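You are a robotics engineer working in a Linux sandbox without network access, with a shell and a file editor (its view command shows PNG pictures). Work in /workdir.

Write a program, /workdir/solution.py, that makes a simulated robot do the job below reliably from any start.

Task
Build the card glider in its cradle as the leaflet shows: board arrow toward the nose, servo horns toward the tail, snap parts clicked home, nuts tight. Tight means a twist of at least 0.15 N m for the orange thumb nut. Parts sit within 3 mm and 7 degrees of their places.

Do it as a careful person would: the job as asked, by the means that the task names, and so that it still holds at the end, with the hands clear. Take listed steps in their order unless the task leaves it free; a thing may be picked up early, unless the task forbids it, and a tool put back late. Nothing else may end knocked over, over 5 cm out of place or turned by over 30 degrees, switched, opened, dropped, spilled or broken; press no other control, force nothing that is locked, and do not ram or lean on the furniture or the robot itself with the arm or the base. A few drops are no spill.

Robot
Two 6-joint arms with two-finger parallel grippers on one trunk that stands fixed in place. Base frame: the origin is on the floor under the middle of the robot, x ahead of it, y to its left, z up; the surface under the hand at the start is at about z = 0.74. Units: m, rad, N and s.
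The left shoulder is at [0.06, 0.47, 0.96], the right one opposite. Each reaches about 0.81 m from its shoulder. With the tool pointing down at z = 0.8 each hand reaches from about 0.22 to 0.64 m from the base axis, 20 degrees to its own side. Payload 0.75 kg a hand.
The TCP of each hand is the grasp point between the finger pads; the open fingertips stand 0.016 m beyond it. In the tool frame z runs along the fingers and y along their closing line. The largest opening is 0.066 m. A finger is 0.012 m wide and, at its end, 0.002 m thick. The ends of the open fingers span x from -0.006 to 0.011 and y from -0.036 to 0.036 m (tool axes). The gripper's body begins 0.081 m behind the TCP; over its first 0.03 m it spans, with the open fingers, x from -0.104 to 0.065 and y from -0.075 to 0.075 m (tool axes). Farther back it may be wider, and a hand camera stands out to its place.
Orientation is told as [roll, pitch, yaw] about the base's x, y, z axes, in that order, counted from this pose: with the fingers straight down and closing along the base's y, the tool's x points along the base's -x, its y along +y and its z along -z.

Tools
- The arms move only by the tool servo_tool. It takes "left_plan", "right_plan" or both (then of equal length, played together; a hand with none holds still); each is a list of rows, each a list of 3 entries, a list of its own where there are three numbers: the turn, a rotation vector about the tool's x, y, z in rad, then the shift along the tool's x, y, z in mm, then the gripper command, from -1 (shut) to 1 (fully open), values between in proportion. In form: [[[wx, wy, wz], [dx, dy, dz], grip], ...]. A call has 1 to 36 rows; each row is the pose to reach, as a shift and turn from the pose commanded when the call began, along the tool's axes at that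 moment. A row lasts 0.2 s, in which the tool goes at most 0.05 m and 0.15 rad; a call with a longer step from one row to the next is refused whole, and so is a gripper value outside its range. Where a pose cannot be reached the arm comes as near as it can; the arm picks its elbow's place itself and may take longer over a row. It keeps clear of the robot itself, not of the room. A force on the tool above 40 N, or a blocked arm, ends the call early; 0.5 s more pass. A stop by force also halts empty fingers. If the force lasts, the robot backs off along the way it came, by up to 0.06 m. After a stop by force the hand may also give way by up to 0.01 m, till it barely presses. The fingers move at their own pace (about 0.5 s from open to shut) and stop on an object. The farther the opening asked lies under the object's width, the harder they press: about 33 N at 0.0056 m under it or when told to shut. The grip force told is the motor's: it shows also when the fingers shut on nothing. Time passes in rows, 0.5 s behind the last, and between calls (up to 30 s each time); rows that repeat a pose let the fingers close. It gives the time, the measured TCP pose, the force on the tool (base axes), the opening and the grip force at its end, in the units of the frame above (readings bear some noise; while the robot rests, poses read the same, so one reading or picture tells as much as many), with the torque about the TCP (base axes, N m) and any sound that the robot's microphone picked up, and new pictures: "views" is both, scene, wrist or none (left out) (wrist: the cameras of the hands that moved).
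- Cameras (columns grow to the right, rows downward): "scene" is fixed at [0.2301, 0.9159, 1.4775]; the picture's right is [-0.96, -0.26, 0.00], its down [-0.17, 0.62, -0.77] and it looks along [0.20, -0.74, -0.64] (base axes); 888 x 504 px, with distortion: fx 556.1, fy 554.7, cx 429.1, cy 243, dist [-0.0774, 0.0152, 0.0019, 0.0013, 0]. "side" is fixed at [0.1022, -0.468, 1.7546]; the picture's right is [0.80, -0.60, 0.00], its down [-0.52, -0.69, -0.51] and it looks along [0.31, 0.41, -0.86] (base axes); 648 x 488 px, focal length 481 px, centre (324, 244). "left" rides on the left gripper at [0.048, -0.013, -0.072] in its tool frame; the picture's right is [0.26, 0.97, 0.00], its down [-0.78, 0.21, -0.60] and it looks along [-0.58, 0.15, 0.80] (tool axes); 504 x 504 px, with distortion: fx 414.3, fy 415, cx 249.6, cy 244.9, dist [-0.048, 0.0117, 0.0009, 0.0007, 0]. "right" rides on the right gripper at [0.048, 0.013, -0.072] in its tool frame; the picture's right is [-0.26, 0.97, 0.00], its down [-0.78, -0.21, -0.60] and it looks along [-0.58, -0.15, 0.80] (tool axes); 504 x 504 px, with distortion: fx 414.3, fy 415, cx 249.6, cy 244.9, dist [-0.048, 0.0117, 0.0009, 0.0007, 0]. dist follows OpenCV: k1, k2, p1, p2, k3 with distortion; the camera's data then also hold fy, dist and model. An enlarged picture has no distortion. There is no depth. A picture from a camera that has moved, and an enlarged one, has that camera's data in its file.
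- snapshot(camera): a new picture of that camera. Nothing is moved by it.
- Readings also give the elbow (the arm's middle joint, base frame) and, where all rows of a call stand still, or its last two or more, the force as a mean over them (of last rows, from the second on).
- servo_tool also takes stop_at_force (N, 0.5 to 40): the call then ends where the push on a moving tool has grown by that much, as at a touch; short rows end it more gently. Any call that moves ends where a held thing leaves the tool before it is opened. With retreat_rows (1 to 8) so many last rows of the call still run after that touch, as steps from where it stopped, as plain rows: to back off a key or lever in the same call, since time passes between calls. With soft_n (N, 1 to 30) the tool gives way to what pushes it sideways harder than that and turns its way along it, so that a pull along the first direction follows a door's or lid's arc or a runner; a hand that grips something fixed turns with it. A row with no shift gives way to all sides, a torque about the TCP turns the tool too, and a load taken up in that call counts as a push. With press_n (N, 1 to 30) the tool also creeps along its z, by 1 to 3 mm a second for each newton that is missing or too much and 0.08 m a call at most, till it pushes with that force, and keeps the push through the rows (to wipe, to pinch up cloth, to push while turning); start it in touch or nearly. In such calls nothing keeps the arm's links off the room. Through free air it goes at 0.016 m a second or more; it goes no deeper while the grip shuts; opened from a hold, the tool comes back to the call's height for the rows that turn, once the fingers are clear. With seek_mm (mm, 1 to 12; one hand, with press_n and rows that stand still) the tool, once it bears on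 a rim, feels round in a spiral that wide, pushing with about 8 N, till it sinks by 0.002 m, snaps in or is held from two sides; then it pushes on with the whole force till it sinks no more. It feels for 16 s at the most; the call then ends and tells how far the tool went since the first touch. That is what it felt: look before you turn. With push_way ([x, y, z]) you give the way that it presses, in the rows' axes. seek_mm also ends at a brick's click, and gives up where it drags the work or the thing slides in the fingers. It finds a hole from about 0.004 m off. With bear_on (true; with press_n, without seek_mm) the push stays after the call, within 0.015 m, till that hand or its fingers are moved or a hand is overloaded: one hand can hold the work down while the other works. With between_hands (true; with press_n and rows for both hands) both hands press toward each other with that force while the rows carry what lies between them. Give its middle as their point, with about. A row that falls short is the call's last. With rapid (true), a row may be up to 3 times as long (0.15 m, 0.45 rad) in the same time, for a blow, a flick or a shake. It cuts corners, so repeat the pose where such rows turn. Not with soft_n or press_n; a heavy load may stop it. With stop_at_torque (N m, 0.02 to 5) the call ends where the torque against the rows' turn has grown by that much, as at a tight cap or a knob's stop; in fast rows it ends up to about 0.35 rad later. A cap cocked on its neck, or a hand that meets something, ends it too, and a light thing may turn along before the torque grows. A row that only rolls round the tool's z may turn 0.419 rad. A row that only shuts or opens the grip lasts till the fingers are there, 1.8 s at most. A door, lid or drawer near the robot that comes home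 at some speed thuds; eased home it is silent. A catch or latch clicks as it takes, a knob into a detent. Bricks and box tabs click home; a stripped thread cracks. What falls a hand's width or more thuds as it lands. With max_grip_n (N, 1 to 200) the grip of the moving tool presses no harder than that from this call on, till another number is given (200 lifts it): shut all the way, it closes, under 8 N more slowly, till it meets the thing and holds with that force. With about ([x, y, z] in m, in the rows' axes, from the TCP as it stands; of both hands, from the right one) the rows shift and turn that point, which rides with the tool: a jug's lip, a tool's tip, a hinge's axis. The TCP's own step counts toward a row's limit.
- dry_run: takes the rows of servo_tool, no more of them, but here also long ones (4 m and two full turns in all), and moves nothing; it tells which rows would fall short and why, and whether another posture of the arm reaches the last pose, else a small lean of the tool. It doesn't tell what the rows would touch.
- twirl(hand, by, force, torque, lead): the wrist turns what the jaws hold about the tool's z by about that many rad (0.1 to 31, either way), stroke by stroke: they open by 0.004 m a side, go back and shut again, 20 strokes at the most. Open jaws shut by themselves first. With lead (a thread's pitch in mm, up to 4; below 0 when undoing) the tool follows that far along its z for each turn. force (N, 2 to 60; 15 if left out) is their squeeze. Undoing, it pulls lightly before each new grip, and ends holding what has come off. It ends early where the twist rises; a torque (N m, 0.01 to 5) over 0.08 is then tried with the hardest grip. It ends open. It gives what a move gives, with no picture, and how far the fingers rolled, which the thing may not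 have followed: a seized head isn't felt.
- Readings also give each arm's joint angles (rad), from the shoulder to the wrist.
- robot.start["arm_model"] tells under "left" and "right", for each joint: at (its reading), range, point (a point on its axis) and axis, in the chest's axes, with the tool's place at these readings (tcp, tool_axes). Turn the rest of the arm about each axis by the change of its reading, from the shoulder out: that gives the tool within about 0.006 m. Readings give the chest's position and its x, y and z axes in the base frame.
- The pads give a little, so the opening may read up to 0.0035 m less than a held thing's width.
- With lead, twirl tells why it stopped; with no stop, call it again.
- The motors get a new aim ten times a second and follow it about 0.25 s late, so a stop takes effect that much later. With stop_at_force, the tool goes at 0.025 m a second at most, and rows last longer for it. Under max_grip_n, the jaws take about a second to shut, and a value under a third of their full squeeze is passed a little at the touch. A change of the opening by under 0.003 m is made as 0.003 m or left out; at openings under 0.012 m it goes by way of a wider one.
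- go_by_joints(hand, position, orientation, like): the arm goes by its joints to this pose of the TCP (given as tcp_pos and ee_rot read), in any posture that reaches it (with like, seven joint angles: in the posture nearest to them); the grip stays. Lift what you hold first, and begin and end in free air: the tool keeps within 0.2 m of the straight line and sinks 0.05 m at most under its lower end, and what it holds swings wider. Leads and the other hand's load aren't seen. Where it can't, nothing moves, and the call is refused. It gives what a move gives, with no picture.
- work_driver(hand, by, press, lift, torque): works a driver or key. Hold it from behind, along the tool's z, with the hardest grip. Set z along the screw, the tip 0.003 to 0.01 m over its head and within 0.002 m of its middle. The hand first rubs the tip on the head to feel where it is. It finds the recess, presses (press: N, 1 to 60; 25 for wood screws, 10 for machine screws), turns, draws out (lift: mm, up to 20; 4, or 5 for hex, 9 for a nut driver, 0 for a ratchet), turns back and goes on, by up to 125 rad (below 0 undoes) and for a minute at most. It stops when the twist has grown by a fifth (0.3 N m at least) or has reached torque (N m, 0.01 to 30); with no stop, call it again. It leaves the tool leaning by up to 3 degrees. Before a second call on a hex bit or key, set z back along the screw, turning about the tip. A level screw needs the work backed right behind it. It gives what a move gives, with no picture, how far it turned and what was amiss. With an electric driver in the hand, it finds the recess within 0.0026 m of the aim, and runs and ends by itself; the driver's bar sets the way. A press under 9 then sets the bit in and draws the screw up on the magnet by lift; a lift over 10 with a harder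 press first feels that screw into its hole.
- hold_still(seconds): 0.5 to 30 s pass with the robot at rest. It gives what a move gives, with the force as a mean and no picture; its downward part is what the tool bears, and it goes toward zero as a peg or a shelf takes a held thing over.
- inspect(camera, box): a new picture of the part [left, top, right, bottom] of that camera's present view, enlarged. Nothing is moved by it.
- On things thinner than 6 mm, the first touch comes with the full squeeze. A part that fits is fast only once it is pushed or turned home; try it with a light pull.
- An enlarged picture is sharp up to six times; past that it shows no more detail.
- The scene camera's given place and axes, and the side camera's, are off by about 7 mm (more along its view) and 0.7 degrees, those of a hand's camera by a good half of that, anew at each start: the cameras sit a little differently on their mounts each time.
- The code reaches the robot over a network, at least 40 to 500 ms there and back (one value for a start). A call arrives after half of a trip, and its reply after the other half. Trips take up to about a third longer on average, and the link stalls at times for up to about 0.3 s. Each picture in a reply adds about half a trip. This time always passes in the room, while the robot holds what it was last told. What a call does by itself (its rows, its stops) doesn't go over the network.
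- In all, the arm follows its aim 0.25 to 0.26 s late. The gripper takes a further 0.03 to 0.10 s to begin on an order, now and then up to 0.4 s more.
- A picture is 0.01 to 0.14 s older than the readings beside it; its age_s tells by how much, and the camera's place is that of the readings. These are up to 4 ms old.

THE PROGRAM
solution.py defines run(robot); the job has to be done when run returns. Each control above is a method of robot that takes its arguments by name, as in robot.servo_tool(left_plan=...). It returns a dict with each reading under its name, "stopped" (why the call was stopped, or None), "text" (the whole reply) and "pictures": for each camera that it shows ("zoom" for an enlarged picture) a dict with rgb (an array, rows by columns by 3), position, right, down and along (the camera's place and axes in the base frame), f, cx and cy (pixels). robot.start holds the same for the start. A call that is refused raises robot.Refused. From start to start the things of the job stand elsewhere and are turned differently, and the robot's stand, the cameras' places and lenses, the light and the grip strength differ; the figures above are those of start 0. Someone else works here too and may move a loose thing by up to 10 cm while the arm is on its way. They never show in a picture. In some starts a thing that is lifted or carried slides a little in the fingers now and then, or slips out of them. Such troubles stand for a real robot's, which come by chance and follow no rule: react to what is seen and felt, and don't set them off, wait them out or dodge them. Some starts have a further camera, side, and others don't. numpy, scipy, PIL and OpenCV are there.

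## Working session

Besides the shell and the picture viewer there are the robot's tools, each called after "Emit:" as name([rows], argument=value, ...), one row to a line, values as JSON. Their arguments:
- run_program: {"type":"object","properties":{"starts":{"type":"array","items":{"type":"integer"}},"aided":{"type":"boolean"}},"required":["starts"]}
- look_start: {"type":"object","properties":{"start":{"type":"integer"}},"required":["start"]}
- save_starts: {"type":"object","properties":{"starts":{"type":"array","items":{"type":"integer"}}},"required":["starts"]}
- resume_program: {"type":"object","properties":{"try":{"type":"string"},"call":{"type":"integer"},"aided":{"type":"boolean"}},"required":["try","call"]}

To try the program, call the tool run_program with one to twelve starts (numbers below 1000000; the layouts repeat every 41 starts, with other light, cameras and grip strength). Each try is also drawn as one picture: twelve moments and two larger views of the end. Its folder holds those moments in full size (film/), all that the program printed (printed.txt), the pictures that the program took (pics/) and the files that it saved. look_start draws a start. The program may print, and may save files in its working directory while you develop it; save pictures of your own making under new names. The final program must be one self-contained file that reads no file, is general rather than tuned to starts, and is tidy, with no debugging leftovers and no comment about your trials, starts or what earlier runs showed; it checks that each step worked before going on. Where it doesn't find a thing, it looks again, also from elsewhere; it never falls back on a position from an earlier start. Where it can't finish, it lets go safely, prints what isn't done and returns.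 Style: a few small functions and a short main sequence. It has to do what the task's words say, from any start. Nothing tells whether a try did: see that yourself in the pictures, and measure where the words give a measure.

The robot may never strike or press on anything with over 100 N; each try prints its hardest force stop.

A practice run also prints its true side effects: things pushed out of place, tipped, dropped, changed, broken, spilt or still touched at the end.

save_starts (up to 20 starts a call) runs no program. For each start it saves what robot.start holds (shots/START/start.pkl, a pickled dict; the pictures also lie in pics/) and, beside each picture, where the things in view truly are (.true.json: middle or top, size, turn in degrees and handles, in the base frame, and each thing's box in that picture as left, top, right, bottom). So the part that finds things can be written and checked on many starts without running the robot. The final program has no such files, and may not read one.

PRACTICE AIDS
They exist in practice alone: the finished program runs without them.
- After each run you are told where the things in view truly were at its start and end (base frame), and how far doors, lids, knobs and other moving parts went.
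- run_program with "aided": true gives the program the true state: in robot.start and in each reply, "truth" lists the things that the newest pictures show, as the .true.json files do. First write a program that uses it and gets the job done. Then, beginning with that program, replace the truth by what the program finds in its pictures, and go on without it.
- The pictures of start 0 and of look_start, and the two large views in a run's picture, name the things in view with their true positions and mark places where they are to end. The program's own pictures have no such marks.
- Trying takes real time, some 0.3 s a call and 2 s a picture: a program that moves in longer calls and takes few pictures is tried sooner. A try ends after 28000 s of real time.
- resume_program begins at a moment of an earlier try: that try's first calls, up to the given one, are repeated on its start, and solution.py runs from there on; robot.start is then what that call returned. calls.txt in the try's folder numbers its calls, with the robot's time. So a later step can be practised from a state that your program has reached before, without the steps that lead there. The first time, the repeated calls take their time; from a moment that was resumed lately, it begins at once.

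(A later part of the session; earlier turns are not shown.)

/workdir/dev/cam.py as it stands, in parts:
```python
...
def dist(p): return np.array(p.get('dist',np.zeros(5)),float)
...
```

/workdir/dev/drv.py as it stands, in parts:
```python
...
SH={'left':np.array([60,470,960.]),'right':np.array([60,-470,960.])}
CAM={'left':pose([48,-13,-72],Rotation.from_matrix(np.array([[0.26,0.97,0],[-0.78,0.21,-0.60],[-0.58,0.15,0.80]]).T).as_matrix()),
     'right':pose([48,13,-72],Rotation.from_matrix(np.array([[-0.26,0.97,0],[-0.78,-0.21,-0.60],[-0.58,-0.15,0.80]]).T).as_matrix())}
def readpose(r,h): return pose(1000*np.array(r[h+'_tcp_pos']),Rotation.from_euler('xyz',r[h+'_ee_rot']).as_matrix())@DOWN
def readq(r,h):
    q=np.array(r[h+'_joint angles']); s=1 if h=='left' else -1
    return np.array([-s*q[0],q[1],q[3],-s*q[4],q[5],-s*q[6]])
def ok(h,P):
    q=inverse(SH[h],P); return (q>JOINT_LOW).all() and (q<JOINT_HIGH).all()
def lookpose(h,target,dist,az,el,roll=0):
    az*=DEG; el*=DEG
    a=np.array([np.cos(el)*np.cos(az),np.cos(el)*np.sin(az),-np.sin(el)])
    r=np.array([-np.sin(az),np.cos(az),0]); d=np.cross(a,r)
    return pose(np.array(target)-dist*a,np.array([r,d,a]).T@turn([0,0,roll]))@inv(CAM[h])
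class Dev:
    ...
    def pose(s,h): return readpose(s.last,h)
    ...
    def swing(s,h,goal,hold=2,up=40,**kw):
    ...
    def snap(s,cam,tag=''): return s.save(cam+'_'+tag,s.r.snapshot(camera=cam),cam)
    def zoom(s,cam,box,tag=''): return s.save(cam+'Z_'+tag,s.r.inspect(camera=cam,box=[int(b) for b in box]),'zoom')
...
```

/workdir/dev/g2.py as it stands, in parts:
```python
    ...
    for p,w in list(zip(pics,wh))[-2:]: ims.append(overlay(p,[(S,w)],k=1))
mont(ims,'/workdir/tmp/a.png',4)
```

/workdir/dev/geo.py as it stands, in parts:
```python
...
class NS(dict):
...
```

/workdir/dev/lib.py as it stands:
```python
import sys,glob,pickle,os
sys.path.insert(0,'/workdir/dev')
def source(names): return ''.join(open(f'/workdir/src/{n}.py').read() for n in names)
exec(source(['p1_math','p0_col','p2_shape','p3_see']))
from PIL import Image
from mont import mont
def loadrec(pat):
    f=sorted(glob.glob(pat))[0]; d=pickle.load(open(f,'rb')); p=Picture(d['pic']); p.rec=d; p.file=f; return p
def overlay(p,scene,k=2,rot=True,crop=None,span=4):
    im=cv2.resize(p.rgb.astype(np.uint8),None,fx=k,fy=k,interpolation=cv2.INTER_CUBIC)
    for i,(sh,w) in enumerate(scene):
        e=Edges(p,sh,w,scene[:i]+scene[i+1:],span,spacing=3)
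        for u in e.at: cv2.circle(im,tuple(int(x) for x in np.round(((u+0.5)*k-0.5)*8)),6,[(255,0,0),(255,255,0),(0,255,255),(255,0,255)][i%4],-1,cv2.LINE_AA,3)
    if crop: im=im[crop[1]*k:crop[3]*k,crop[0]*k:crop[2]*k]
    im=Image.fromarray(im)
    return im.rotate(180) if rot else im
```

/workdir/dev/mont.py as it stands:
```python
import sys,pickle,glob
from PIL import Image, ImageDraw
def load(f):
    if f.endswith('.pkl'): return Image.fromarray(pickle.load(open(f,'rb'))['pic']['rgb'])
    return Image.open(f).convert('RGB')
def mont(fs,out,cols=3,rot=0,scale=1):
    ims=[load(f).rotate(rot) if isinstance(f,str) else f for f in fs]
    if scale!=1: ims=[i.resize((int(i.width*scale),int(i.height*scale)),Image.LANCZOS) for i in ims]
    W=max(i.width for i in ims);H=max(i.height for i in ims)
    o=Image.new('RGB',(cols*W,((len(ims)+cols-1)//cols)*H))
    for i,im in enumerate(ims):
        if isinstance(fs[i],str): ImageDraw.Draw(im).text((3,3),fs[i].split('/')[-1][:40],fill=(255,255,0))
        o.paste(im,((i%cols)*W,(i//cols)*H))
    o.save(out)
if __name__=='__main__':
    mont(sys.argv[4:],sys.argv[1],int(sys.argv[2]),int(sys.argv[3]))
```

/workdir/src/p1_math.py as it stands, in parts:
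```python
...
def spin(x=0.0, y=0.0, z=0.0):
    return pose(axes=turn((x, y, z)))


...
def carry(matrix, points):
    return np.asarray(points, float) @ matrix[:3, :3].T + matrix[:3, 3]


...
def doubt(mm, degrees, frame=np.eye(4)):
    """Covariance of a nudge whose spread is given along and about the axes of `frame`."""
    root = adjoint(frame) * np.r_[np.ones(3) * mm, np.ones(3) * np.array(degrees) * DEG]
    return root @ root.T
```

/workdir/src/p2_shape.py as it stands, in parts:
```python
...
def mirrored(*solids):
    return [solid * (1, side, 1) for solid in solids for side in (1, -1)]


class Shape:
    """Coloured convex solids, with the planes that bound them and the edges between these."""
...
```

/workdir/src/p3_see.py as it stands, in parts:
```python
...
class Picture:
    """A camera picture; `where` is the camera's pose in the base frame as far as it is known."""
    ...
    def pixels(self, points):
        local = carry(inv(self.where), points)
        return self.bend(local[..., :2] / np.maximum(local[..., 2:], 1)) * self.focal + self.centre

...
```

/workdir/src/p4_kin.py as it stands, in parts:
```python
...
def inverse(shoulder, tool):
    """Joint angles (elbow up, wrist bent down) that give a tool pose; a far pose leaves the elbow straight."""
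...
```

```bash
cd /workdir; cat > dev/st1.py <<'E'
from drv import *
import matplotlib; matplotlib.use('Agg'); import matplotlib.pyplot as plt
fig,ax=plt.subplots(4,2,figsize=(14,11))
for j,run in enumerate(['008_start0','008_start1']):
    log=pickle.load(open(f'/workdir/runs/{run}/log.pkl','rb'))
    L=[l for l in log if l[0] in('arrive','wait','ax0','ax1','ax2')]
    C=np.array([l[2][:3,3] for l in L]); R=np.array([readpose(l[3],'left')[:3,3] for l in L])
    qc=np.array([inverse(SH['left'],l[2]) for l in L]); qr=np.array([readq(l[3],'left') for l in L])
    ax[0,j].plot(C-C[0],'--'); ax[0,j].set_prop_cycle(None); ax[0,j].plot(R-C[0],'.-'); ax[0,j].grid()
    ax[1,j].plot((qc-qc[0])[:,:3]*1e3,'--'); ax[1,j].set_prop_cycle(None); ax[1,j].plot((qr-qc[0])[:,:3]*1e3,'.-'); ax[1,j].grid()
    ax[2,j].plot((qc-qc[0])[:,3:]*1e3,'--'); ax[2,j].set_prop_cycle(None); ax[2,j].plot((qr-qc[0])[:,3:]*1e3,'.-'); ax[2,j].grid()
    ax[3,j].plot([l[3]['left_force'] for l in L]); ax[3,j].grid()
    for l in log:
        if l[0] in('look','park'): print(l[1],np.round(1e3*(readq(l[3],l[1])-inverse(SH[l[1]],l[2]))),np.round(readpose(l[3],l[1])[:3,3]-l[2][:3,3],1),l[3][l[1]+'_force'])
        if l[0]=='grip': print(l[3]['left_gripper_width'],l[3]['left_gripper_force'],l[3]['clock'])
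plt.tight_layout(); plt.savefig('/workdir/tmp/a.png',dpi=80)
E
python3 dev/st1.py 2>&1 | tail -60
```

```text
Traceback (most recent call last):
  File "/workdir/dev/st1.py", line 2, in <module>
    import matplotlib; matplotlib.use('Agg'); import matplotlib.pyplot as plt
    ^^^^^^^^^^^^^^^^^
ModuleNotFoundError: No module named 'matplotlib'
```

```bash
cd /workdir; cat > dev/st1.py <<'E'
from drv import *
np.set_printoptions(linewidth=200,suppress=True)
for j,run in enumerate(['008_start0','008_start1']):
    log=pickle.load(open(f'/workdir/runs/{run}/log.pkl','rb'))
    L=[l for l in log if l[0] in('arrive','wait','ax0','ax1','ax2')]
    C=np.array([l[2][:3,3] for l in L]); R=np.array([readpose(l[3],'left')[:3,3] for l in L])
    qc=np.array([inverse(SH['left'],l[2]) for l in L]); qr=np.array([readq(l[3],'left') for l in L])
    if j==0:
      for i in range(len(L)):
        if i<26 or i%2==1: print(L[i][0],np.round(C[i]-C[0],1),np.round(R[i]-C[0],1),np.round((qc[i]-qc[0])*1e3).astype(int),np.round((qr[i]-qc[i])*1e3).astype(int),L[i][3]['left_force'])
    print('range',np.round((qr-qc).min(0)*1e3),np.round((qr-qc).max(0)*1e3))
    for l in log:
        if l[0] in('look','park') and j==1: print(l[1],np.round(1e3*(readq(l[3],l[1])-inverse(SH[l[1]],l[2]))),np.round(readpose(l[3],l[1])[:3,3]-l[2][:3,3],1),l[3][l[1]+'_force'])
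        if l[0]=='grip': print(l[3]['left_gripper_width'],l[3]['left_gripper_force'],l[3]['clock'])
E
python3 dev/st1.py 2>&1 | tail -100
```

```text
arrive [0. 0. 0.] [ 0.4 -1.7  5.8] [0 0 0 0 0 0] [ -1  -6 -11  -2   7  -3] [1.0, -0.6, 4.2]
wait [0. 0. 0.] [ 0.3 -1.6  5.3] [0 0 0 0 0 0] [-1 -4 -9 -2  5 -3] [0.1, -0.4, 4.1]
ax0 [1.5 0.  0. ] [ 0.1 -1.6  2.8] [ 2  4 -7  0  3  2] [-3 -4 -2 -2  2 -3] [-8.0, 7.1, 0.9]
ax0 [3. 0. 0.] [ 0.5 -1.1  2.3] [  4   8 -14   0   6   4] [-3 -7  5 -2 -1 -3] [-9.1, 7.2, 0.9]
ax0 [4.5 0.  0. ] [ 2.1 -1.1  2. ] [  6  12 -22   0   9   6] [-4 -5  6 -2 -2 -4] [-12.2, 10.7, -1.6]
ax0 [6. 0. 0.] [ 3.9 -0.1  1.6] [  8  16 -29   0  12   8] [-2 -8 10 -2 -5 -2] [-11.8, 11.8, -2.1]
ax0 [7.5 0.  0. ] [ 5.6 -0.4  2. ] [ 10  21 -36   0  16  10] [-2 -6  6 -2 -3 -1] [-12.3, 10.9, -1.7]
ax0 [9. 0. 0.] [ 6.4 -0.7  1.2] [ 12  25 -44   0  19  12] [-3 -6  9 -2 -5 -3] [-12.1, 10.6, -1.8]
ax0 [7.5 0.  0. ] [ 6.5 -0.7  1.2] [ 10  21 -36   0  16  10] [-1 -1  1 -2 -1 -1] [-2.9, 2.4, 0.8]
ax0 [6. 0. 0.] [ 6.5 -0.7  1.1] [  8  16 -29   0  12   8] [ 1  3 -6 -2  2  1] [1.6, -0.6, 1.6]
ax0 [4.5 0.  0. ] [ 6.3 -0.5  0.8] [  6  12 -22   0   9   6] [  3   7 -13  -2   5   3] [4.8, -5.1, 2.5]
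ax0 [3. 0. 0.] [ 5.2  0.6 -1.3] [  4   8 -14   0   6   4] [  5  11 -14  -2   6   4] [7.9, -6.9, 1.9]
ax0 [1.5 0.  0. ] [ 3.4  0.7 -4. ] [ 2  4 -7  0  3  2] [  4  15 -11  -2   6   4] [9.1, -9.0, 1.1]
ax0 [0. 0. 0.] [ 1.8  1.6 -6.6] [0 0 0 0 0 0] [ 6 19 -9 -2  4  4] [12.2, -10.3, -0.1]
ax0 [-1.5  0.   0. ] [ 0.1  1.6 -8.4] [-2 -4  7  0 -3 -2] [ 4 23 -9 -2  3  4] [13.0, -12.2, -0.7]
ax0 [-3.  0.  0.] [-1.9  1.8 -9.5] [-4 -8 14  0 -6 -4] [ 5 23 -9 -2  4  3] [15.9, -12.9, -1.0]
ax0 [-4.5  0.   0. ] [-3.3  1.8 -9.2] [ -6 -12  21   0  -9  -6] [ 5 24 -9 -2  6  3] [15.3, -14.0, -1.4]
ax0 [-6.  0.  0.] [-4.6  1.6 -8.7] [ -8 -16  28   0 -12  -8] [  5  24 -11  -2   7   3] [13.8, -14.4, -1.6]
ax0 [-7.5  0.   0. ] [-6.6  1.3 -9.2] [-10 -20  35   0 -15 -10] [  4  25 -11  -2   6   2] [14.2, -13.7, -1.6]
ax0 [-9.  0.  0.] [-7.9  1.2 -8. ] [-12 -24  41   0 -18 -12] [  4  24 -12  -2   8   2] [15.0, -13.7, -2.2]
ax0 [-7.5  0.   0. ] [-8.   1.2 -8.1] [-10 -20  35   0 -15 -10] [ 2 20 -4 -2  3  0] [9.0, -8.5, -2.1]
ax0 [-6.  0.  0.] [-8.   1.1 -7.9] [ -8 -16  28   0 -12  -8] [ 0 16  3 -2  0 -2] [-1.7, 2.4, -4.9]
ax0 [-4.5  0.   0. ] [-7.4  0.6 -7.5] [ -6 -12  21   0  -9  -6] [-2 10  7 -2 -3 -4] [-2.8, 3.1, -5.1]
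ax0 [-3.  0.  0.] [-6.3 -0.6 -5.1] [-4 -8 14  0 -6 -4] [-4  6  7 -2 -4 -4] [-5.9, 4.9, -3.9]
ax0 [-1.5  0.   0. ] [-5.3  0.1 -4.3] [-2 -4  7  0 -3 -2] [-4  2 12 -2 -6 -4] [-6.1, 6.4, -2.7]
ax0 [0. 0. 0.] [-2.5 -1.1 -0.5] [0 0 0 0 0 0] [-3 -2  5 -2 -3 -3] [-10.2, 9.1, -2.6]
ax1 [0. 3. 0.] [-0.4  0.9 -0.5] [ 4 -8 13  0 -6  4] [-3  6 -8 -2  3 -3] [4.1, -3.7, 1.2]
ax1 [0. 6. 0.] [-0.8  3.8 -3.3] [  9 -15  26   0 -11   9] [ -3  13 -11  -2   7  -1] [8.8, -9.4, 0.7]
ax1 [0. 9. 0.] [-0.5  8.3 -6.7] [ 13 -22  39   0 -17  13] [  0  21 -11  -2   7   1] [12.6, -12.1, -0.8]
ax1 [0. 6. 0.] [-0.2  8.6 -6.6] [  9 -15  26   0 -11   9] [ 4 13  3 -2  2  4] [2.7, -1.5, -3.2]
ax1 [0. 3. 0.] [ 0.7  6.  -3.3] [ 4 -8 13  0 -6  4] [ 6  4  6 -2 -3  4] [-6.0, 7.1, -3.6]
ax1 [0. 0. 0.] [ 0.1  1.7 -0.2] [0 0 0 0 0 0] [ 4 -4  7 -2 -3  2] [-10.2, 9.2, -1.8]
ax1 [ 0. -3.  0.] [ 0.9 -1.1  2. ] [ -4   8 -14   0   6  -4] [ 5 -7  5 -2 -2  3] [-12.5, 11.3, -2.2]
ax1 [ 0. -6.  0.] [ 0.4 -4.1  2.1] [ -8  16 -27   0  12  -8] [ 3 -7  6 -2  0  2] [-11.1, 11.5, -1.8]
ax1 [ 0. -9.  0.] [ 0.5 -7.5  1.5] [-13  23 -41   0  18 -13] [ 4 -4  4 -2 -2  2] [-10.7, 12.1, -0.4]
ax1 [ 0. -6.  0.] [ 0.4 -7.3  0.3] [ -8  16 -27   0  12  -8] [  0   6 -10  -2   7  -2] [4.8, -5.2, 1.8]
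ax1 [ 0. -3.  0.] [-0.9 -4.6 -3.5] [ -4   8 -14   0   6  -4] [ -2  13 -11  -2   5  -2] [8.6, -8.4, 1.7]
ax1 [0. 0. 0.] [-1.2 -1.7 -7.4] [0 0 0 0 0 0] [-3 21 -9 -2  4 -3] [11.7, -12.2, -0.3]
ax2 [0. 0. 3.] [-1.4 -0.9 -7.2] [ 0 -3 -5  0  8  0] [-3 22 -4 -2 -1 -1] [6.2, -6.1, -4.4]
ax2 [0. 0. 6.] [-2.3 -0.3 -6. ] [  0  -6 -11   0  16   0] [-3 23  2 -2 -4 -1] [7.1, -7.1, -5.7]
ax2 [0. 0. 9.] [-3.   0.4 -4.1] [  0  -8 -17   0  25   0] [-3 23  5 -2 -2 -1] [1.0, -1.9, -7.1]
ax2 [0. 0. 6.] [-2.6  0.3 -3.5] [  0  -6 -11   0  16   0] [-1 21 -1 -2  5 -1] [6.9, -7.1, -2.6]
ax2 [0. 0. 3.] [-1.5 -0.4 -3.1] [ 0 -3 -5  0  8  0] [-1 17 -7 -2  6 -1] [10.3, -10.8, 0.0]
ax2 [0. 0. 0.] [-1.2 -1.  -4.7] [0 0 0 0 0 0] [-1 14 -7 -2  5 -1] [10.6, -9.9, 0.9]
ax2 [ 0.  0. -3.] [-0.8 -1.5 -5.3] [ 0  3  5  0 -8  0] [-1 11 -9 -2  5 -1] [8.3, -8.1, 1.3]
ax2 [ 0.  0. -6.] [-0.4 -1.8 -6.6] [  0   6  10   0 -16   0] [ -1   8 -10  -2   5  -1] [6.7, -6.4, 1.5]
ax2 [ 0.  0. -9.] [ 0.2 -2.2 -7.1] [  0   9  15   0 -24   0] [ -1   5 -14  -2   8  -1] [3.5, -3.1, 4.1]
ax2 [ 0.  0. -6.] [-0.4 -1.7 -7.8] [  0   6  10   0 -16   0] [-1  8 -5 -2  0 -1] [7.7, -6.1, 0.3]
ax2 [ 0.  0. -3.] [-1.1 -0.9 -7.7] [ 0  3  5  0 -8  0] [-1 11  0 -2 -4 -1] [2.2, -3.0, -2.9]
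ax2 [0. 0. 0.] [-2.1  0.1 -7.2] [0 0 0 0 0 0] [-1 12  3 -2 -5 -1] [-3.2, 2.7, -4.0]
range [ -4.  -8. -14.  -2.  -6.  -4.] [ 6. 25. 12. -2.  8.  4.]
0.066 0.0 67.8
0.05 0.0 68.9
0.033 0.0 70.1
0.0159 0.1 71.3
0.0 25.4 72.5
range [ -3.  -7. -16.  -5.  -2.  -2.] [ 6. 25.  8. -5. 10.  7.]
right [-1. 12.  3.  5. -7. -8.] [ 1.1  1.4 -4. ] [8.9, 4.6, 4.9]
0.066 0.1 76.3
0.0499 0.0 77.8
0.033 0.0 79.4
0.0161 0.1 80.7
0.0 23.9 82.2
left [  2.  16. -14.   2.   7.   2.] [ 1.2 -0.9 -4.3] [8.0, -14.2, 4.1]
left [ -1.  16. -15.  -3.  13.  -5.] [-0.1 -1.3 -2.9] [9.6, -12.3, 1.6]
left [-2. -9. -3.  1.  3. -4.] [-0.2 -1.5  6. ] [2.6, -2.3, 5.0]
left [ 2. -5.  8. -8.  2. -4.] [-1.1  0.9  1.1] [-12.9, 14.2, -1.9]
left [ -0.  19. -11.   5.   6.  -7.] [ 0.9 -0.2 -5.6] [8.9, -10.6, -2.9]
left [ 0. -5.  7.  3. -2. -1.] [-0.   2.1  0.8] [-7.3, 12.5, 0.4]
right [  5.  16. -24.  -9.  15.   2.] [-0.7  1.3 -1. ] [-11.9, -22.5, -4.7]
right [-1. 23. -9. -2.  6. -2.] [-0.  -0.9 -9.3] [16.1, 21.3, 0.7]
right [  1.   6. -11.  -3.   3.   3.] [1.1 1.2 0.3] [7.9, 8.1, 4.1]
right [-3. 18. -9. -2.  7. -5.] [ 0.7 -0.8 -6.9] [9.0, 14.0, -2.3]
right [ -5.   5. -12.  -5.  10.  -4.] [ 3.5 -1.4  0.6] [-10.0, -18.1, -1.0]
```

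```bash
cd /workdir; python3 - <<'E'
import sys; sys.path.insert(0,'dev')
from lib import *
fs=sorted(glob.glob('runs/008_start0/rec*grip*'))[::2]+sorted(glob.glob('runs/008_start1/rec*grip*'))[::2]
ims=[]
for f in fs:
    a=pickle.load(open(f,'rb'))['pic']['rgb'].astype(float)/255
    ims.append(Image.fromarray((a**0.5*255).astype(np.uint8)).rotate(180))
mont(ims,'tmp/a.png',3)
E
```

```text
(no output)
```

View /workdir/tmp/a.png

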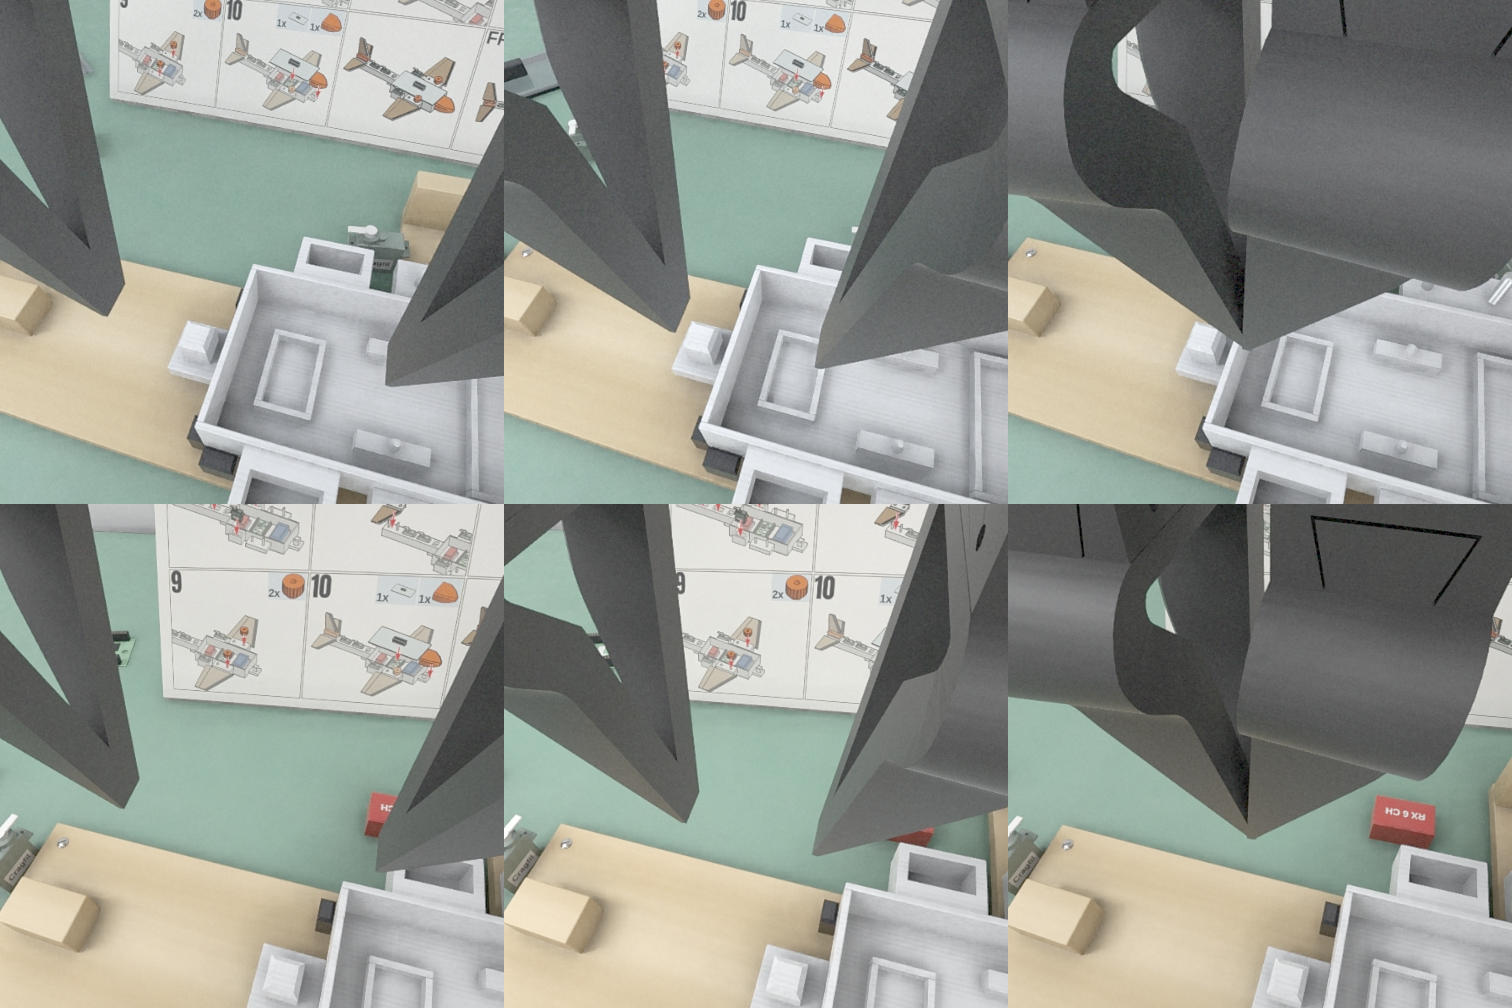

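```bash
cd /workdir; cat > solution.py <<'E'
import sys; sys.path.insert(0,'/workdir/dev')
from drv import *
def run(robot):
    d=Dev(robot); t0=time.time()
    tr=robot.start['truth']; first=abs(tr[0]['centre'][0]-0.661)<0.01
    if first:
        d.swing('left',pose([300,350,1050])@DOWN)
        d.swing('right',pose([380,-110,930])@DOWN)
        d.swing('left',lookpose('left',[380,-110,985],270,-90,5))
        for yaw in (0,90,150):
            d.swing('right',pose([380,-110,930])@spin(z=yaw*DEG)@DOWN,up=0); d.snap('left',f'hand{yaw}'); d.zoom('left',[150,120,370,340],f'hand{yaw}')
        d.swing('left',pose([300,350,1050])@DOWN)
    d.swing('right',pose([300,-350,1050])@DOWN)
    c=np.array([440,30,780]); rng=np.random.default_rng(1)
    for h,s in (('left',1),('right',-1)):
        n=0
        while n<(12 if first else 16):
            P=lookpose(h,c+rng.normal(size=3)*[20,30,0],rng.uniform(170,400),s*rng.uniform(-190,70),rng.uniform(35,85),rng.normal()*0.3)
            if not ok(h,P) or P[2,3]<860 or P[2,2]>-0.6 or carry(P,CAM[h][:3,3])[0]<240 or P[0,3]>540: continue
            if abs(inverse(SH[h],P)[3])>0.8: continue
            d.swing(h,P); d.snap(h,f'cal{n}'); n+=1
        d.swing(h,pose([300,350*s,1050])@DOWN)
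    print('cal',time.time()-t0)
E
```

```text
(no output)
```

Emit:
run_program(starts=[0,1,2,3], aided=true)

```text
start 0: the program ran to its end; ended at 112 s after 67 calls; force stops 0; side effects: none; picture: runs/009_start0/film.png
truly, at the start (base frame, m): glider battery middle [0.661, -0.182, 0.751], turned -75.0 degrees; glider receiver middle [0.31, 0.012, 0.75], turned -78.0 degrees; card tailplane middle [0.339, 0.427, 0.745], turned 78.0 degrees; glider servo middle [0.617, 0.332, 0.757], turned 27.0 degrees; glider servo middle [0.568, 0.009, 0.757], turned 29.0 degrees; glider servo middle [0.558, 0.081, 0.757], turned -82.0 degrees; glider servo middle [0.309, 0.245, 0.757], turned -95.0 degrees; left card wing middle [0.601, -0.358, 0.745], turned 123.0 degrees; right card wing middle [0.405, -0.202, 0.745], turned -172.0 degrees; glider control board middle [0.326, 0.106, 0.745], turned 105.0 degrees; glider tail boom middle [0.41, 0.332, 0.754], turned -2.0 degrees; card tail fin middle [0.489, 0.471, 0.746], turned 136.0 degrees; glider nose middle [0.567, -0.117, 0.752], turned -180.0 degrees; clear glider hatch middle [0.694, 0.473, 0.751], turned -42.0 degrees; orange thumb nut middle [0.305, -0.414, 0.749], turned 128.0 degrees; orange thumb nut middle [0.334, -0.345, 0.749], turned 118.0 degrees
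truly, at the end (base frame, m): glider battery middle [0.661, -0.182, 0.751], turned -75.0 degrees; glider receiver middle [0.31, 0.012, 0.75], turned -78.0 degrees; card tailplane middle [0.339, 0.427, 0.745], turned 78.0 degrees; glider servo middle [0.617, 0.332, 0.757], turned 27.0 degrees; glider servo middle [0.568, 0.009, 0.757], turned 29.0 degrees; glider servo middle [0.558, 0.081, 0.757], turned -82.0 degrees; glider servo middle [0.309, 0.245, 0.757], turned -95.0 degrees; left card wing middle [0.601, -0.358, 0.745], turned 123.0 degrees; right card wing middle [0.405, -0.202, 0.745], turned -172.0 degrees; glider control board middle [0.326, 0.106, 0.745], turned 105.0 degrees; glider tail boom middle [0.41, 0.332, 0.754], turned -2.0 degrees; card tail fin middle [0.489, 0.471, 0.746], turned 136.0 degrees; glider nose middle [0.567, -0.117, 0.752], turned -180.0 degrees; clear glider hatch middle [0.694, 0.473, 0.751], turned -42.0 degrees; orange thumb nut middle [0.305, -0.414, 0.749], turned 128.0 degrees; orange thumb nut middle [0.334, -0.345, 0.749], turned 118.0 degrees
STOP None ['left hand out of reach, approached as far as the arm can: row 6 (row 6: the arm is stretched; short by 0.022 m and 0.07 rad)']
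cal 163.20862364768982

start 1: the program ran to its end; ended at 120 s after 69 calls; force stops 1, the hardest at 40 N; side effects: none; picture: runs/009_start1/film.png
truly, at the start (base frame, m): glider battery middle [0.281, -0.335, 0.751], turned 130.0 degrees; glider receiver middle [0.516, 0.069, 0.75], turned 1.0 degrees; card tailplane middle [0.378, 0.404, 0.745], turned -8.0 degrees; glider servo middle [0.432, 0.282, 0.757], turned 174.0 degrees; glider servo middle [0.302, 0.037, 0.757], turned 48.0 degrees; glider servo middle [0.295, -0.061, 0.757], turned -40.0 degrees; glider servo middle [0.305, 0.13, 0.757], turned 76.0 degrees; left card wing middle [0.477, -0.237, 0.745], turned -78.0 degrees; right card wing middle [0.271, -0.215, 0.745], turned 119.0 degrees; glider control board middle [0.636, 0.34, 0.745], turned -166.0 degrees; glider tail boom middle [0.482, 0.438, 0.762], turned -96.0 degrees; card tail fin middle [0.271, 0.31, 0.746], turned 25.0 degrees; glider nose middle [0.486, -0.4, 0.752], turned 133.0 degrees; clear glider hatch middle [0.592, 0.536, 0.751], turned -112.0 degrees; orange thumb nut middle [0.508, -0.095, 0.749], turned 176.0 degrees; orange thumb nut middle [0.621, -0.292, 0.749], turned -71.0 degrees
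truly, at the end (base frame, m): glider battery middle [0.281, -0.335, 0.751], turned 130.0 degrees; glider receiver middle [0.516, 0.069, 0.75], turned 1.0 degrees; card tailplane middle [0.378, 0.404, 0.745], turned -8.0 degrees; glider servo middle [0.432, 0.282, 0.757], turned 174.0 degrees; glider servo middle [0.302, 0.037, 0.757], turned 48.0 degrees; glider servo middle [0.295, -0.061, 0.757], turned -40.0 degrees; glider servo middle [0.305, 0.13, 0.757], turned 76.0 degrees; left card wing middle [0.477, -0.237, 0.745], turned -78.0 degrees; right card wing middle [0.271, -0.215, 0.745], turned 119.0 degrees; glider control board middle [0.636, 0.34, 0.745], turned -166.0 degrees; glider tail boom middle [0.482, 0.438, 0.762], turned -96.0 degrees; card tail fin middle [0.271, 0.31, 0.746], turned 25.0 degrees; glider nose middle [0.486, -0.4, 0.752], turned 133.0 degrees; clear glider hatch middle [0.592, 0.536, 0.751], turned -112.0 degrees; orange thumb nut middle [0.508, -0.095, 0.749], turned 176.0 degrees; orange thumb nut middle [0.621, -0.292, 0.749], turned -71.0 degrees
STOP stopped in row 4 (right hand): the force on the tool passed its limit at 40 N (the readings are from after the stop); the commanded pose is now the measured one []
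STOP None ['right hand out of reach, approached as far as the arm can: row 2 (row 2: the arm is stretched; short by 0.024 m and 0.07 rad)']
STOP None ['right hand out of reach, approached as far as the arm can: row 2 (row 2: the arm is stretched; short by 0.018 m and 0.14 rad)']
cal 179.37314558029175

start 2: the program ran to its end; ended at 111 s after 69 calls; force stops 0; side effects: none; picture: runs/009_start2/film.png
truly, at the start (base frame, m): glider battery middle [0.398, -0.39, 0.751], turned 166.0 degrees; glider receiver middle [0.485, 0.13, 0.75], turned -141.0 degrees; card tailplane middle [0.336, 0.382, 0.745], turned 167.0 degrees; glider servo middle [0.234, 0.334, 0.757], turned 17.0 degrees; glider servo middle [0.541, 0.207, 0.757], turned 13.0 degrees; glider servo middle [0.278, 0.189, 0.757], turned -92.0 degrees; glider servo middle [0.287, 0.031, 0.757], turned 70.0 degrees; left card wing middle [0.585, -0.255, 0.745], turned -84.0 degrees; right card wing middle [0.308, -0.22, 0.745], turned -42.0 degrees; glider control board middle [0.585, 0.073, 0.745], turned 81.0 degrees; glider tail boom middle [0.412, 0.35, 0.762], turned -90.0 degrees; card tail fin middle [0.334, 0.132, 0.75], turned 161.0 degrees; glider nose middle [0.499, -0.373, 0.752], turned -55.0 degrees; clear glider hatch middle [0.619, 0.437, 0.751], turned -138.0 degrees; orange thumb nut middle [0.272, -0.105, 0.749], turned -3.0 degrees; orange thumb nut middle [0.332, -0.352, 0.749], turned 28.0 degrees
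truly, at the end (base frame, m): glider battery middle [0.398, -0.39, 0.751], turned 166.0 degrees; glider receiver middle [0.485, 0.13, 0.75], turned -141.0 degrees; card tailplane middle [0.336, 0.382, 0.745], turned 167.0 degrees; glider servo middle [0.234, 0.334, 0.757], turned 17.0 degrees; glider servo middle [0.541, 0.207, 0.757], turned 13.0 degrees; glider servo middle [0.278, 0.189, 0.757], turned -92.0 degrees; glider servo middle [0.287, 0.031, 0.757], turned 70.0 degrees; left card wing middle [0.585, -0.255, 0.745], turned -84.0 degrees; right card wing middle [0.308, -0.22, 0.745], turned -42.0 degrees; glider control board middle [0.585, 0.073, 0.745], turned 81.0 degrees; glider tail boom middle [0.412, 0.35, 0.762], turned -90.0 degrees; card tail fin middle [0.334, 0.132, 0.75], turned 161.0 degrees; glider nose middle [0.499, -0.373, 0.752], turned -55.0 degrees; clear glider hatch middle [0.619, 0.437, 0.751], turned -138.0 degrees; orange thumb nut middle [0.272, -0.105, 0.749], turned -3.0 degrees; orange thumb nut middle [0.332, -0.352, 0.749], turned 28.0 degrees
STOP None ['left hand out of reach, approached as far as the arm can: row 6 (row 6: the arm is stretched; short by 0.011 m and 0.035 rad)']
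cal 170.51814889907837

start 3: the program ran to its end; ended at 113 s after 69 calls; force stops 1, the hardest at 40 N; side effects: none; picture: runs/009_start3/film.png
truly, at the start (base frame, m): glider battery middle [0.625, -0.277, 0.751], turned 135.0 degrees; glider receiver middle [0.578, 0.198, 0.75], turned -148.0 degrees; card tailplane middle [0.351, 0.562, 0.745], turned 87.0 degrees; glider servo middle [0.34, 0.169, 0.757], turned 27.0 degrees; glider servo middle [0.341, 0.279, 0.757], turned -120.0 degrees; glider servo middle [0.58, 0.141, 0.757], turned 19.0 degrees; glider servo middle [0.366, 0.391, 0.757], turned -67.0 degrees; left card wing middle [0.563, -0.056, 0.745], turned -13.0 degrees; right card wing middle [0.423, -0.201, 0.745], turned -6.0 degrees; glider control board middle [0.549, 0.312, 0.745], turned -152.0 degrees; glider tail boom middle [0.524, 0.444, 0.754], turned 133.0 degrees; card tail fin middle [0.261, 0.382, 0.745], turned -71.0 degrees; glider nose middle [0.364, -0.393, 0.752], turned 158.0 degrees; clear glider hatch middle [0.682, 0.473, 0.751], turned -110.0 degrees; orange thumb nut middle [0.477, -0.342, 0.749], turned 85.0 degrees; orange thumb nut middle [0.547, -0.309, 0.749], turned 143.0 degrees
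truly, at the end (base frame, m): glider battery middle [0.625, -0.277, 0.751], turned 135.0 degrees; glider receiver middle [0.578, 0.198, 0.75], turned -148.0 degrees; card tailplane middle [0.351, 0.562, 0.745], turned 87.0 degrees; glider servo middle [0.34, 0.169, 0.757], turned 27.0 degrees; glider servo middle [0.341, 0.279, 0.757], turned -120.0 degrees; glider servo middle [0.58, 0.141, 0.757], turned 19.0 degrees; glider servo middle [0.366, 0.391, 0.757], turned -67.0 degrees; left card wing middle [0.563, -0.056, 0.745], turned -13.0 degrees; right card wing middle [0.423, -0.201, 0.745], turned -6.0 degrees; glider control board middle [0.549, 0.312, 0.745], turned -152.0 degrees; glider tail boom middle [0.524, 0.444, 0.754], turned 133.0 degrees; card tail fin middle [0.261, 0.382, 0.745], turned -71.0 degrees; glider nose middle [0.364, -0.393, 0.752], turned 158.0 degrees; clear glider hatch middle [0.682, 0.473, 0.751], turned -110.0 degrees; orange thumb nut middle [0.477, -0.342, 0.749], turned 85.0 degrees; orange thumb nut middle [0.547, -0.309, 0.749], turned 143.0 degrees
STOP stopped in row 4 (right hand): the force on the tool passed its limit at 40 N (the readings are from after the stop); the commanded pose is now the measured one []
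STOP stopped in row 18 (right hand): the arm was blocked; the commanded pose is now the measured one []
cal 176.75287127494812
```

```bash
cd /workdir; head -5 runs/009_start3/calls.txt; grep -n -i -B2 -A2 "stop\|block" runs/009_start3/calls.txt | cut -c1-260 | head -40; python3 - <<'E'
import sys; sys.path.insert(0,'dev')
from drv import *
np.set_printoptions(linewidth=200,suppress=True,precision=2)
for s in (1,3):
  for f in sorted(glob.glob(f'runs/009_start{s}/rec*right_cal*')):
    d=pickle.load(open(f,'rb')); r=d['read']
    print(f[-16:],readq(r,'right'),readpose(r,'right')[:3,3].round(),(readpose(r,'right')[:3,3]-d['cmd']['right'][:3,3]).round(),r['right_force'],r['stopped'] is not None)
fs=sorted(glob.glob('runs/009_start0/rec*hand*'))
ims=[]
for f in fs[0::2]+fs[1::2]:
    a=pickle.load(open(f,'rb'))['pic']['rgb'].astype(float)/255
    ims.append(Image.fromarray((a**0.6*255).astype(np.uint8)).rotate(180))
mont(ims,'tmp/a.png',3)
E
```

```text
1 2.3 s servo_tool
2 6.4 s servo_tool
3 6.5 s snapshot
4 9.0 s servo_tool
5 9.1 s snapshot
6_right_cal0.pkl [ 1.05  0.87  0.85 -0.08  1.42  0.71] [355.  14. 866.] [-3. -1.  1.] [-10.7, -19.2, 0.0] False
7_right_cal1.pkl [ 0.6   1.17  0.3   0.36  1.92 -1.18] [ 474. -107.  870.] [ 1. -1.  0.] [-11.4, -8.4, -0.6] False
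8_right_cal2.pkl [ 0.58  0.26  1.62  0.25  1.16 -1.11] [ 405. -190.  949.] [-1.  1. -7.] [13.8, 8.7, 0.8] False
9_right_cal3.pkl [ 0.94  0.82  0.62 -0.04  1.82 -0.2 ] [380. -43. 962.] [-1. -0.  2.] [-16.2, -22.3, -6.8] False
0_right_cal4.pkl [ 1.14  0.33  1.67 -0.31  1.01  0.18] [297. -75. 913.] [ 2. -1. -8.] [6.1, 14.7, -1.3] False
1_right_cal5.pkl [ 0.9   0.79  0.73  0.1   1.72 -0.15] [379. -40. 947.] [0. 0. 1.] [-16.5, -20.3, -5.7] False
2_right_cal6.pkl [ 0.98  0.16  1.57 -0.11  1.36 -0.37] [ 308. -141. 1000.] [-1.  2. -3.] [8.8, 13.2, 3.5] False
3_right_cal7.pkl [0.91 0.5  1.39 0.13 1.08 0.29] [357. -49. 907.] [-1.  0.  3.] [-3.9, -5.1, 2.0] False
4_right_cal8.pkl [ 0.65  0.37  1.25  0.13  1.58 -0.92] [ 405. -175. 1008.] [ 3.  1. -7.] [14.0, 11.0, 1.9] False
5_right_cal9.pkl [ 0.91  0.49  1.28 -0.22  1.16 -1.16] [416. -73. 948.] [1. 2. 5.] [1.7, 2.9, 4.9] False
_right_cal10.pkl [ 1.02  1.1   0.31 -0.47  1.65 -1.98] [451.  -2. 912.] [1. 1. 1.] [-7.9, -13.1, 0.4] False
_right_cal11.pkl [ 1.17  1.24  0.04 -0.25  1.78  1.17] [339.  69. 894.] [ 6.  6. 29.] [9.2, 22.0, 10.5] False
_right_cal12.pkl [ 1.02  1.24  0.04 -0.18  2.1   0.43] [371. -24. 897.] [7. 6. 6.] [19.4, 30.3, 13.9] False
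_right_cal13.pkl [ 1.01  1.23  0.05 -0.05  2.11  0.52] [355. -18. 895.] [0. 0. 0.] [-7.2, -9.2, -4.2] True
_right_cal14.pkl [1.   1.12 0.11 0.02 2.1  0.65] [348. -11. 938.] [0. 0. 0.] [2.7, 5.1, 0.6] False
_right_cal15.pkl [0.97 1.09 0.16 0.03 2.07 0.5 ] [362. -18. 944.] [0. 0. 0.] [-1.8, -3.5, -8.5] False
6_right_cal0.pkl [ 1.05  0.87  0.85 -0.08  1.41  0.7 ] [355.  14. 865.] [-2. -1. -0.] [-10.6, -18.2, -0.6] False
7_right_cal1.pkl [ 0.6   1.2   0.27  0.36  1.93 -1.18] [ 473. -106.  861.] [ 1. -0. -8.] [8.3, 4.6, -1.9] False
8_right_cal2.pkl [ 0.58  0.26  1.61  0.25  1.17 -1.11] [ 406. -190.  951.] [-0.  2. -5.] [12.9, 8.5, 0.8] False
9_right_cal3.pkl [ 0.95  0.84  0.59 -0.04  1.84 -0.19] [379. -41. 962.] [-1.  1.  3.] [-14.8, -20.8, -7.1] False
0_right_cal4.pkl [ 1.15  0.32  1.66 -0.3   1.02  0.18] [294. -74. 915.] [-1.  0. -6.] [6.5, 13.9, -1.5] False
1_right_cal5.pkl [ 0.9   0.79  0.73  0.1   1.72 -0.15] [380. -41. 949.] [ 1. -1.  2.] [-14.5, -18.1, -4.5] False
2_right_cal6.pkl [ 0.97  0.16  1.58 -0.1   1.36 -0.38] [ 310. -142.  998.] [ 1.  1. -5.] [8.1, 12.5, 2.9] False
3_right_cal7.pkl [0.91 0.49 1.39 0.13 1.08 0.29] [359. -48. 909.] [1. 1. 5.] [0.7, 0.6, 5.0] False
4_right_cal8.pkl [ 0.65  0.38  1.23  0.13  1.59 -0.92] [ 405. -173. 1008.] [ 3.  3. -7.] [15.1, 10.9, 2.6] False
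5_right_cal9.pkl [ 0.91  0.49  1.28 -0.21  1.16 -1.17] [416. -74. 947.] [1. 1. 4.] [0.6, 0.5, 5.2] False
_right_cal10.pkl [ 1.03  1.07  0.38 -0.47  1.62 -1.96] [450.  -2. 911.] [-0.  1.  0.] [-6.8, -12.6, -0.6] False
_right_cal11.pkl [ 1.17  1.25  0.03 -0.25  1.78  1.17] [340.  68. 893.] [ 7.  6. 28.] [5.0, 12.1, 5.6] False
_right_cal12.pkl [ 1.02  1.24  0.04 -0.18  2.1   0.44] [370. -23. 894.] [6. 7. 3.] [10.2, 14.5, 7.1] False
_right_cal13.pkl [0.94 1.24 0.04 0.19 2.09 0.64] [353. -10. 894.] [ 10.   9. -22.] [9.3, 13.1, 8.0] False
_right_cal14.pkl [0.95 1.23 0.05 0.23 2.09 0.84] [347.  -6. 900.] [0. 0. 0.] [3.1, 4.7, -0.7] True
_right_cal15.pkl [ 0.67  1.13  0.04  0.07  1.98 -1.39] [ 498. -104.  953.] [14. 12. 11.] [8.9, 7.6, 5.8] False
```

View /workdir/tmp/a.png

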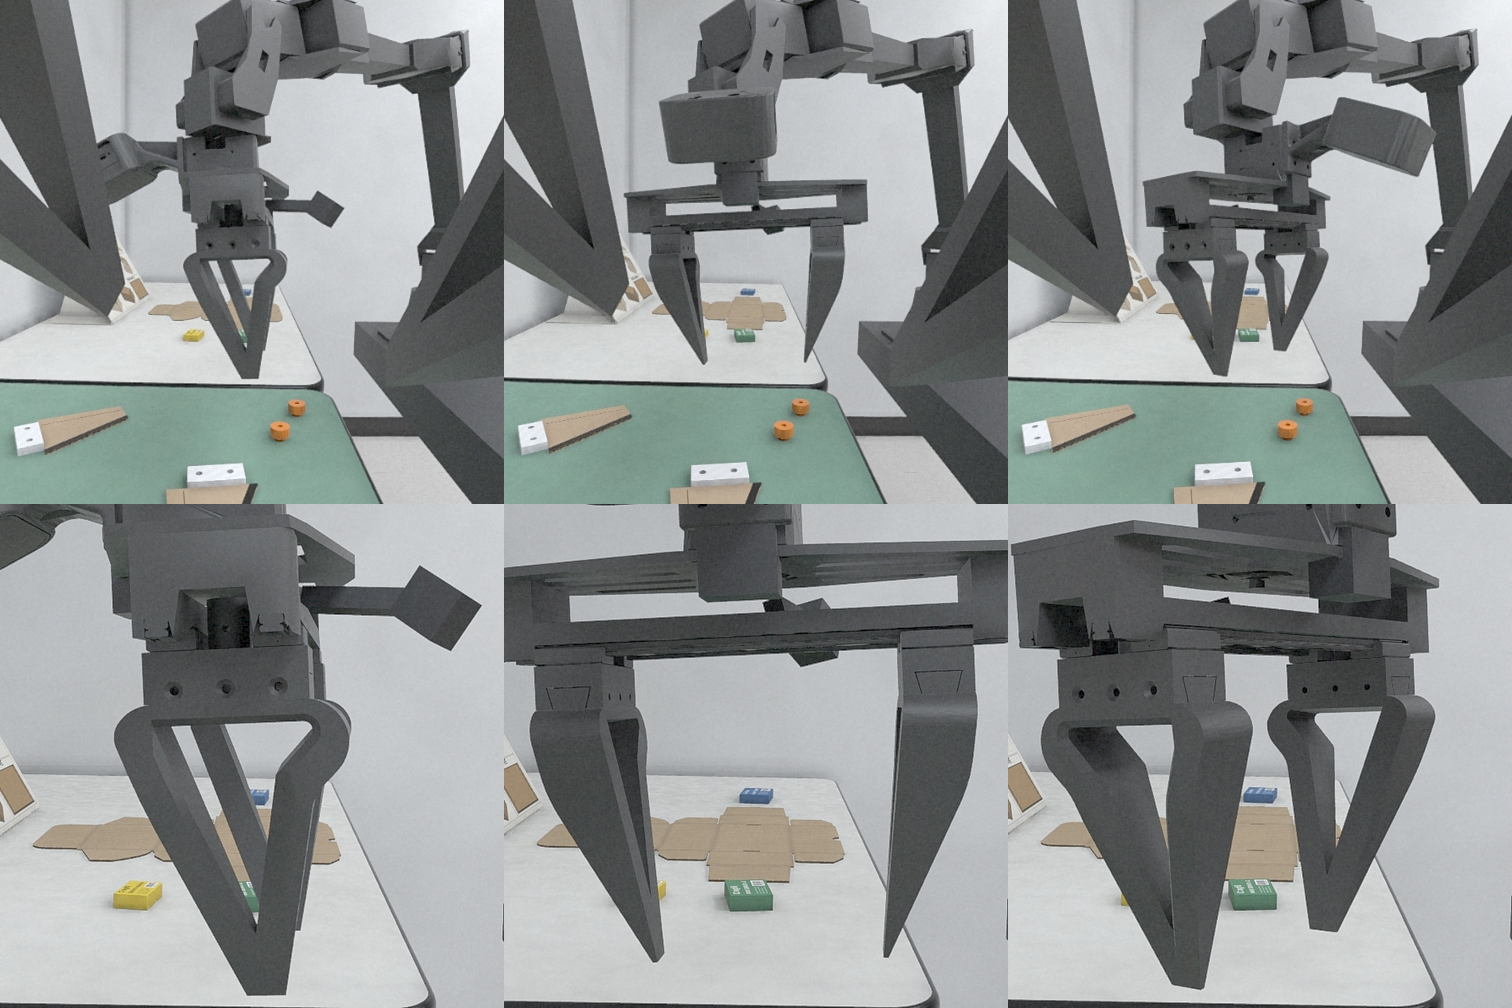

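```bash
cd /workdir; cat > dev/fg.py <<'E'
from drv import *
from geo import *
from scipy.optimize import least_squares
np.set_printoptions(linewidth=200,suppress=True,precision=2)
p=loadrec('/workdir/runs/008_start0/rec*grip1*'); p.where=CAM['left']
def tri(obs):
    r=least_squares(lambda x: np.concatenate([p.pixels(np.array([x[0],s*(w+x[1]),x[2]]))-(503-np.array(u)) for s,w,u in obs]),[0,0,10]); return r.x,np.abs(r.fun).max()
print(tri([(1,33,(123,285)),(1,16.5,(185,297)),(-1,33,(388,343)),(-1,16.5,(314,327))]))
print(tri([(1,33,(107,315)),(1,16.5,(171,331)),(-1,33,(387,386)),(-1,16.5,(314,368))]))
print(tri([(1,33,(90,247)),(1,16.5,(160,265))]))
for h in ('left','right'):
    acc=[]
    for s in range(0,40):
        st=pickle.load(open(f'/workdir/shots/{s}/start.pkl','rb')); q=Picture(st['pictures'][h]); acc.append(np.r_[gap(CAM[h],inv(readpose(st,h))@q.where),q.focal,q.centre,q.dist[0]])
    print(h,np.mean(acc,0),np.std(acc,0),np.min(acc,0),np.max(acc,0),sep='\n')
E
python3 dev/fg.py
```

```text
(array([ 2.62, -1.15, 12.2 ]), np.float64(2.7795044655477454))
(array([10.14,  0.56, 16.48]), np.float64(0.8281715888690826))
(array([ 3.82,  2.36, -1.61]), np.float64(0.9806925764986545))
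left
[  0.22   0.21  -0.65   0.     0.     0.   414.3  415.   249.6  244.9   -0.05]
[0.41 0.46 0.33 0.   0.   0.   0.   0.   0.   0.   0.  ]
[ -0.44  -1.22  -1.51  -0.    -0.     0.   414.3  415.   249.6  244.9   -0.05]
[  1.13   0.88  -0.16   0.     0.     0.01 414.3  415.   249.6  244.9   -0.05]
right
[ -0.48  -0.44  -0.11   0.    -0.    -0.   414.3  415.   249.6  244.9   -0.05]
[1.02 0.76 0.54 0.   0.   0.   0.   0.   0.   0.   0.  ]
[ -1.83  -1.55  -0.92  -0.    -0.    -0.   414.3  415.   249.6  244.9   -0.05]
[  1.36   0.84   0.9    0.     0.    -0.   414.3  415.   249.6  244.9   -0.05]
```

```bash
cd /workdir; cat > dev/fg2.py <<'E'
from drv import *
from geo import *
np.set_printoptions(linewidth=200,suppress=True,precision=2)
FG=NS(z0=16,a0=0,a1=10,i0=0.3,o0=2.3,z1=-22,b0=-15,b1=19,i1=3,o1=17,z2=-44,c0=-25,c1=27,o2=21,i2=4.5,k=0)
def finger(p,w):
    ring=lambda x0,x1,i,o,z: box((x0,x1),(w/2+i,w/2+o),(z,))
    r=[ring(p.a0,p.a1,p.i0,p.o0,p.z0),ring(p.b0,p.b1,p.i1,p.o1,p.z1),ring(p.c0,p.c1,p.i2,p.o2,p.z2)]
    return dict(finger=mirrored(np.vstack(r[:2]),np.vstack(r[1:])))
pics=[];nom=[];grp=[]
def add(p,h,w,g,where): p.w=w; p.h=h; p.where=where; pics.append(p); grp.append(g)
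g=0
for s in range(0,24):
    st=pickle.load(open(f'/workdir/shots/{s}/start.pkl','rb'))
    for h in SH:
        q=Picture(st['pictures'][h]); add(q,h,66,g,CAM[h].copy()); nom.append((np.eye(4),doubt(3,0.4,CAM[h]))); g+=1
for s in (0,1):
    for f in sorted(glob.glob(f'/workdir/runs/008_start{s}/rec*grip*'))[:4]:
        q=loadrec(f); add(q,'left',1000*q.rec['read']['left_gripper_width'],2*s,CAM['left'].copy())
W=[n[0].copy() for n in nom]
if __name__=='__main__':
    S=Shape(**finger(FG,66))
    for i in range(48):
        f=Fit([(pics[i],[])],S,np.eye(4),nom[i][1],(40,15,6)); W[i]=f.where
    ims=[overlay(pics[i],[(Shape(**finger(FG,pics[i].w)),W[grp[i]])],1) for i in (0,1,2,3,50,54)]
    mont(ims,'/workdir/tmp/a.png',3)
E
python3 dev/fg2.py
```

```text
(no output)
```

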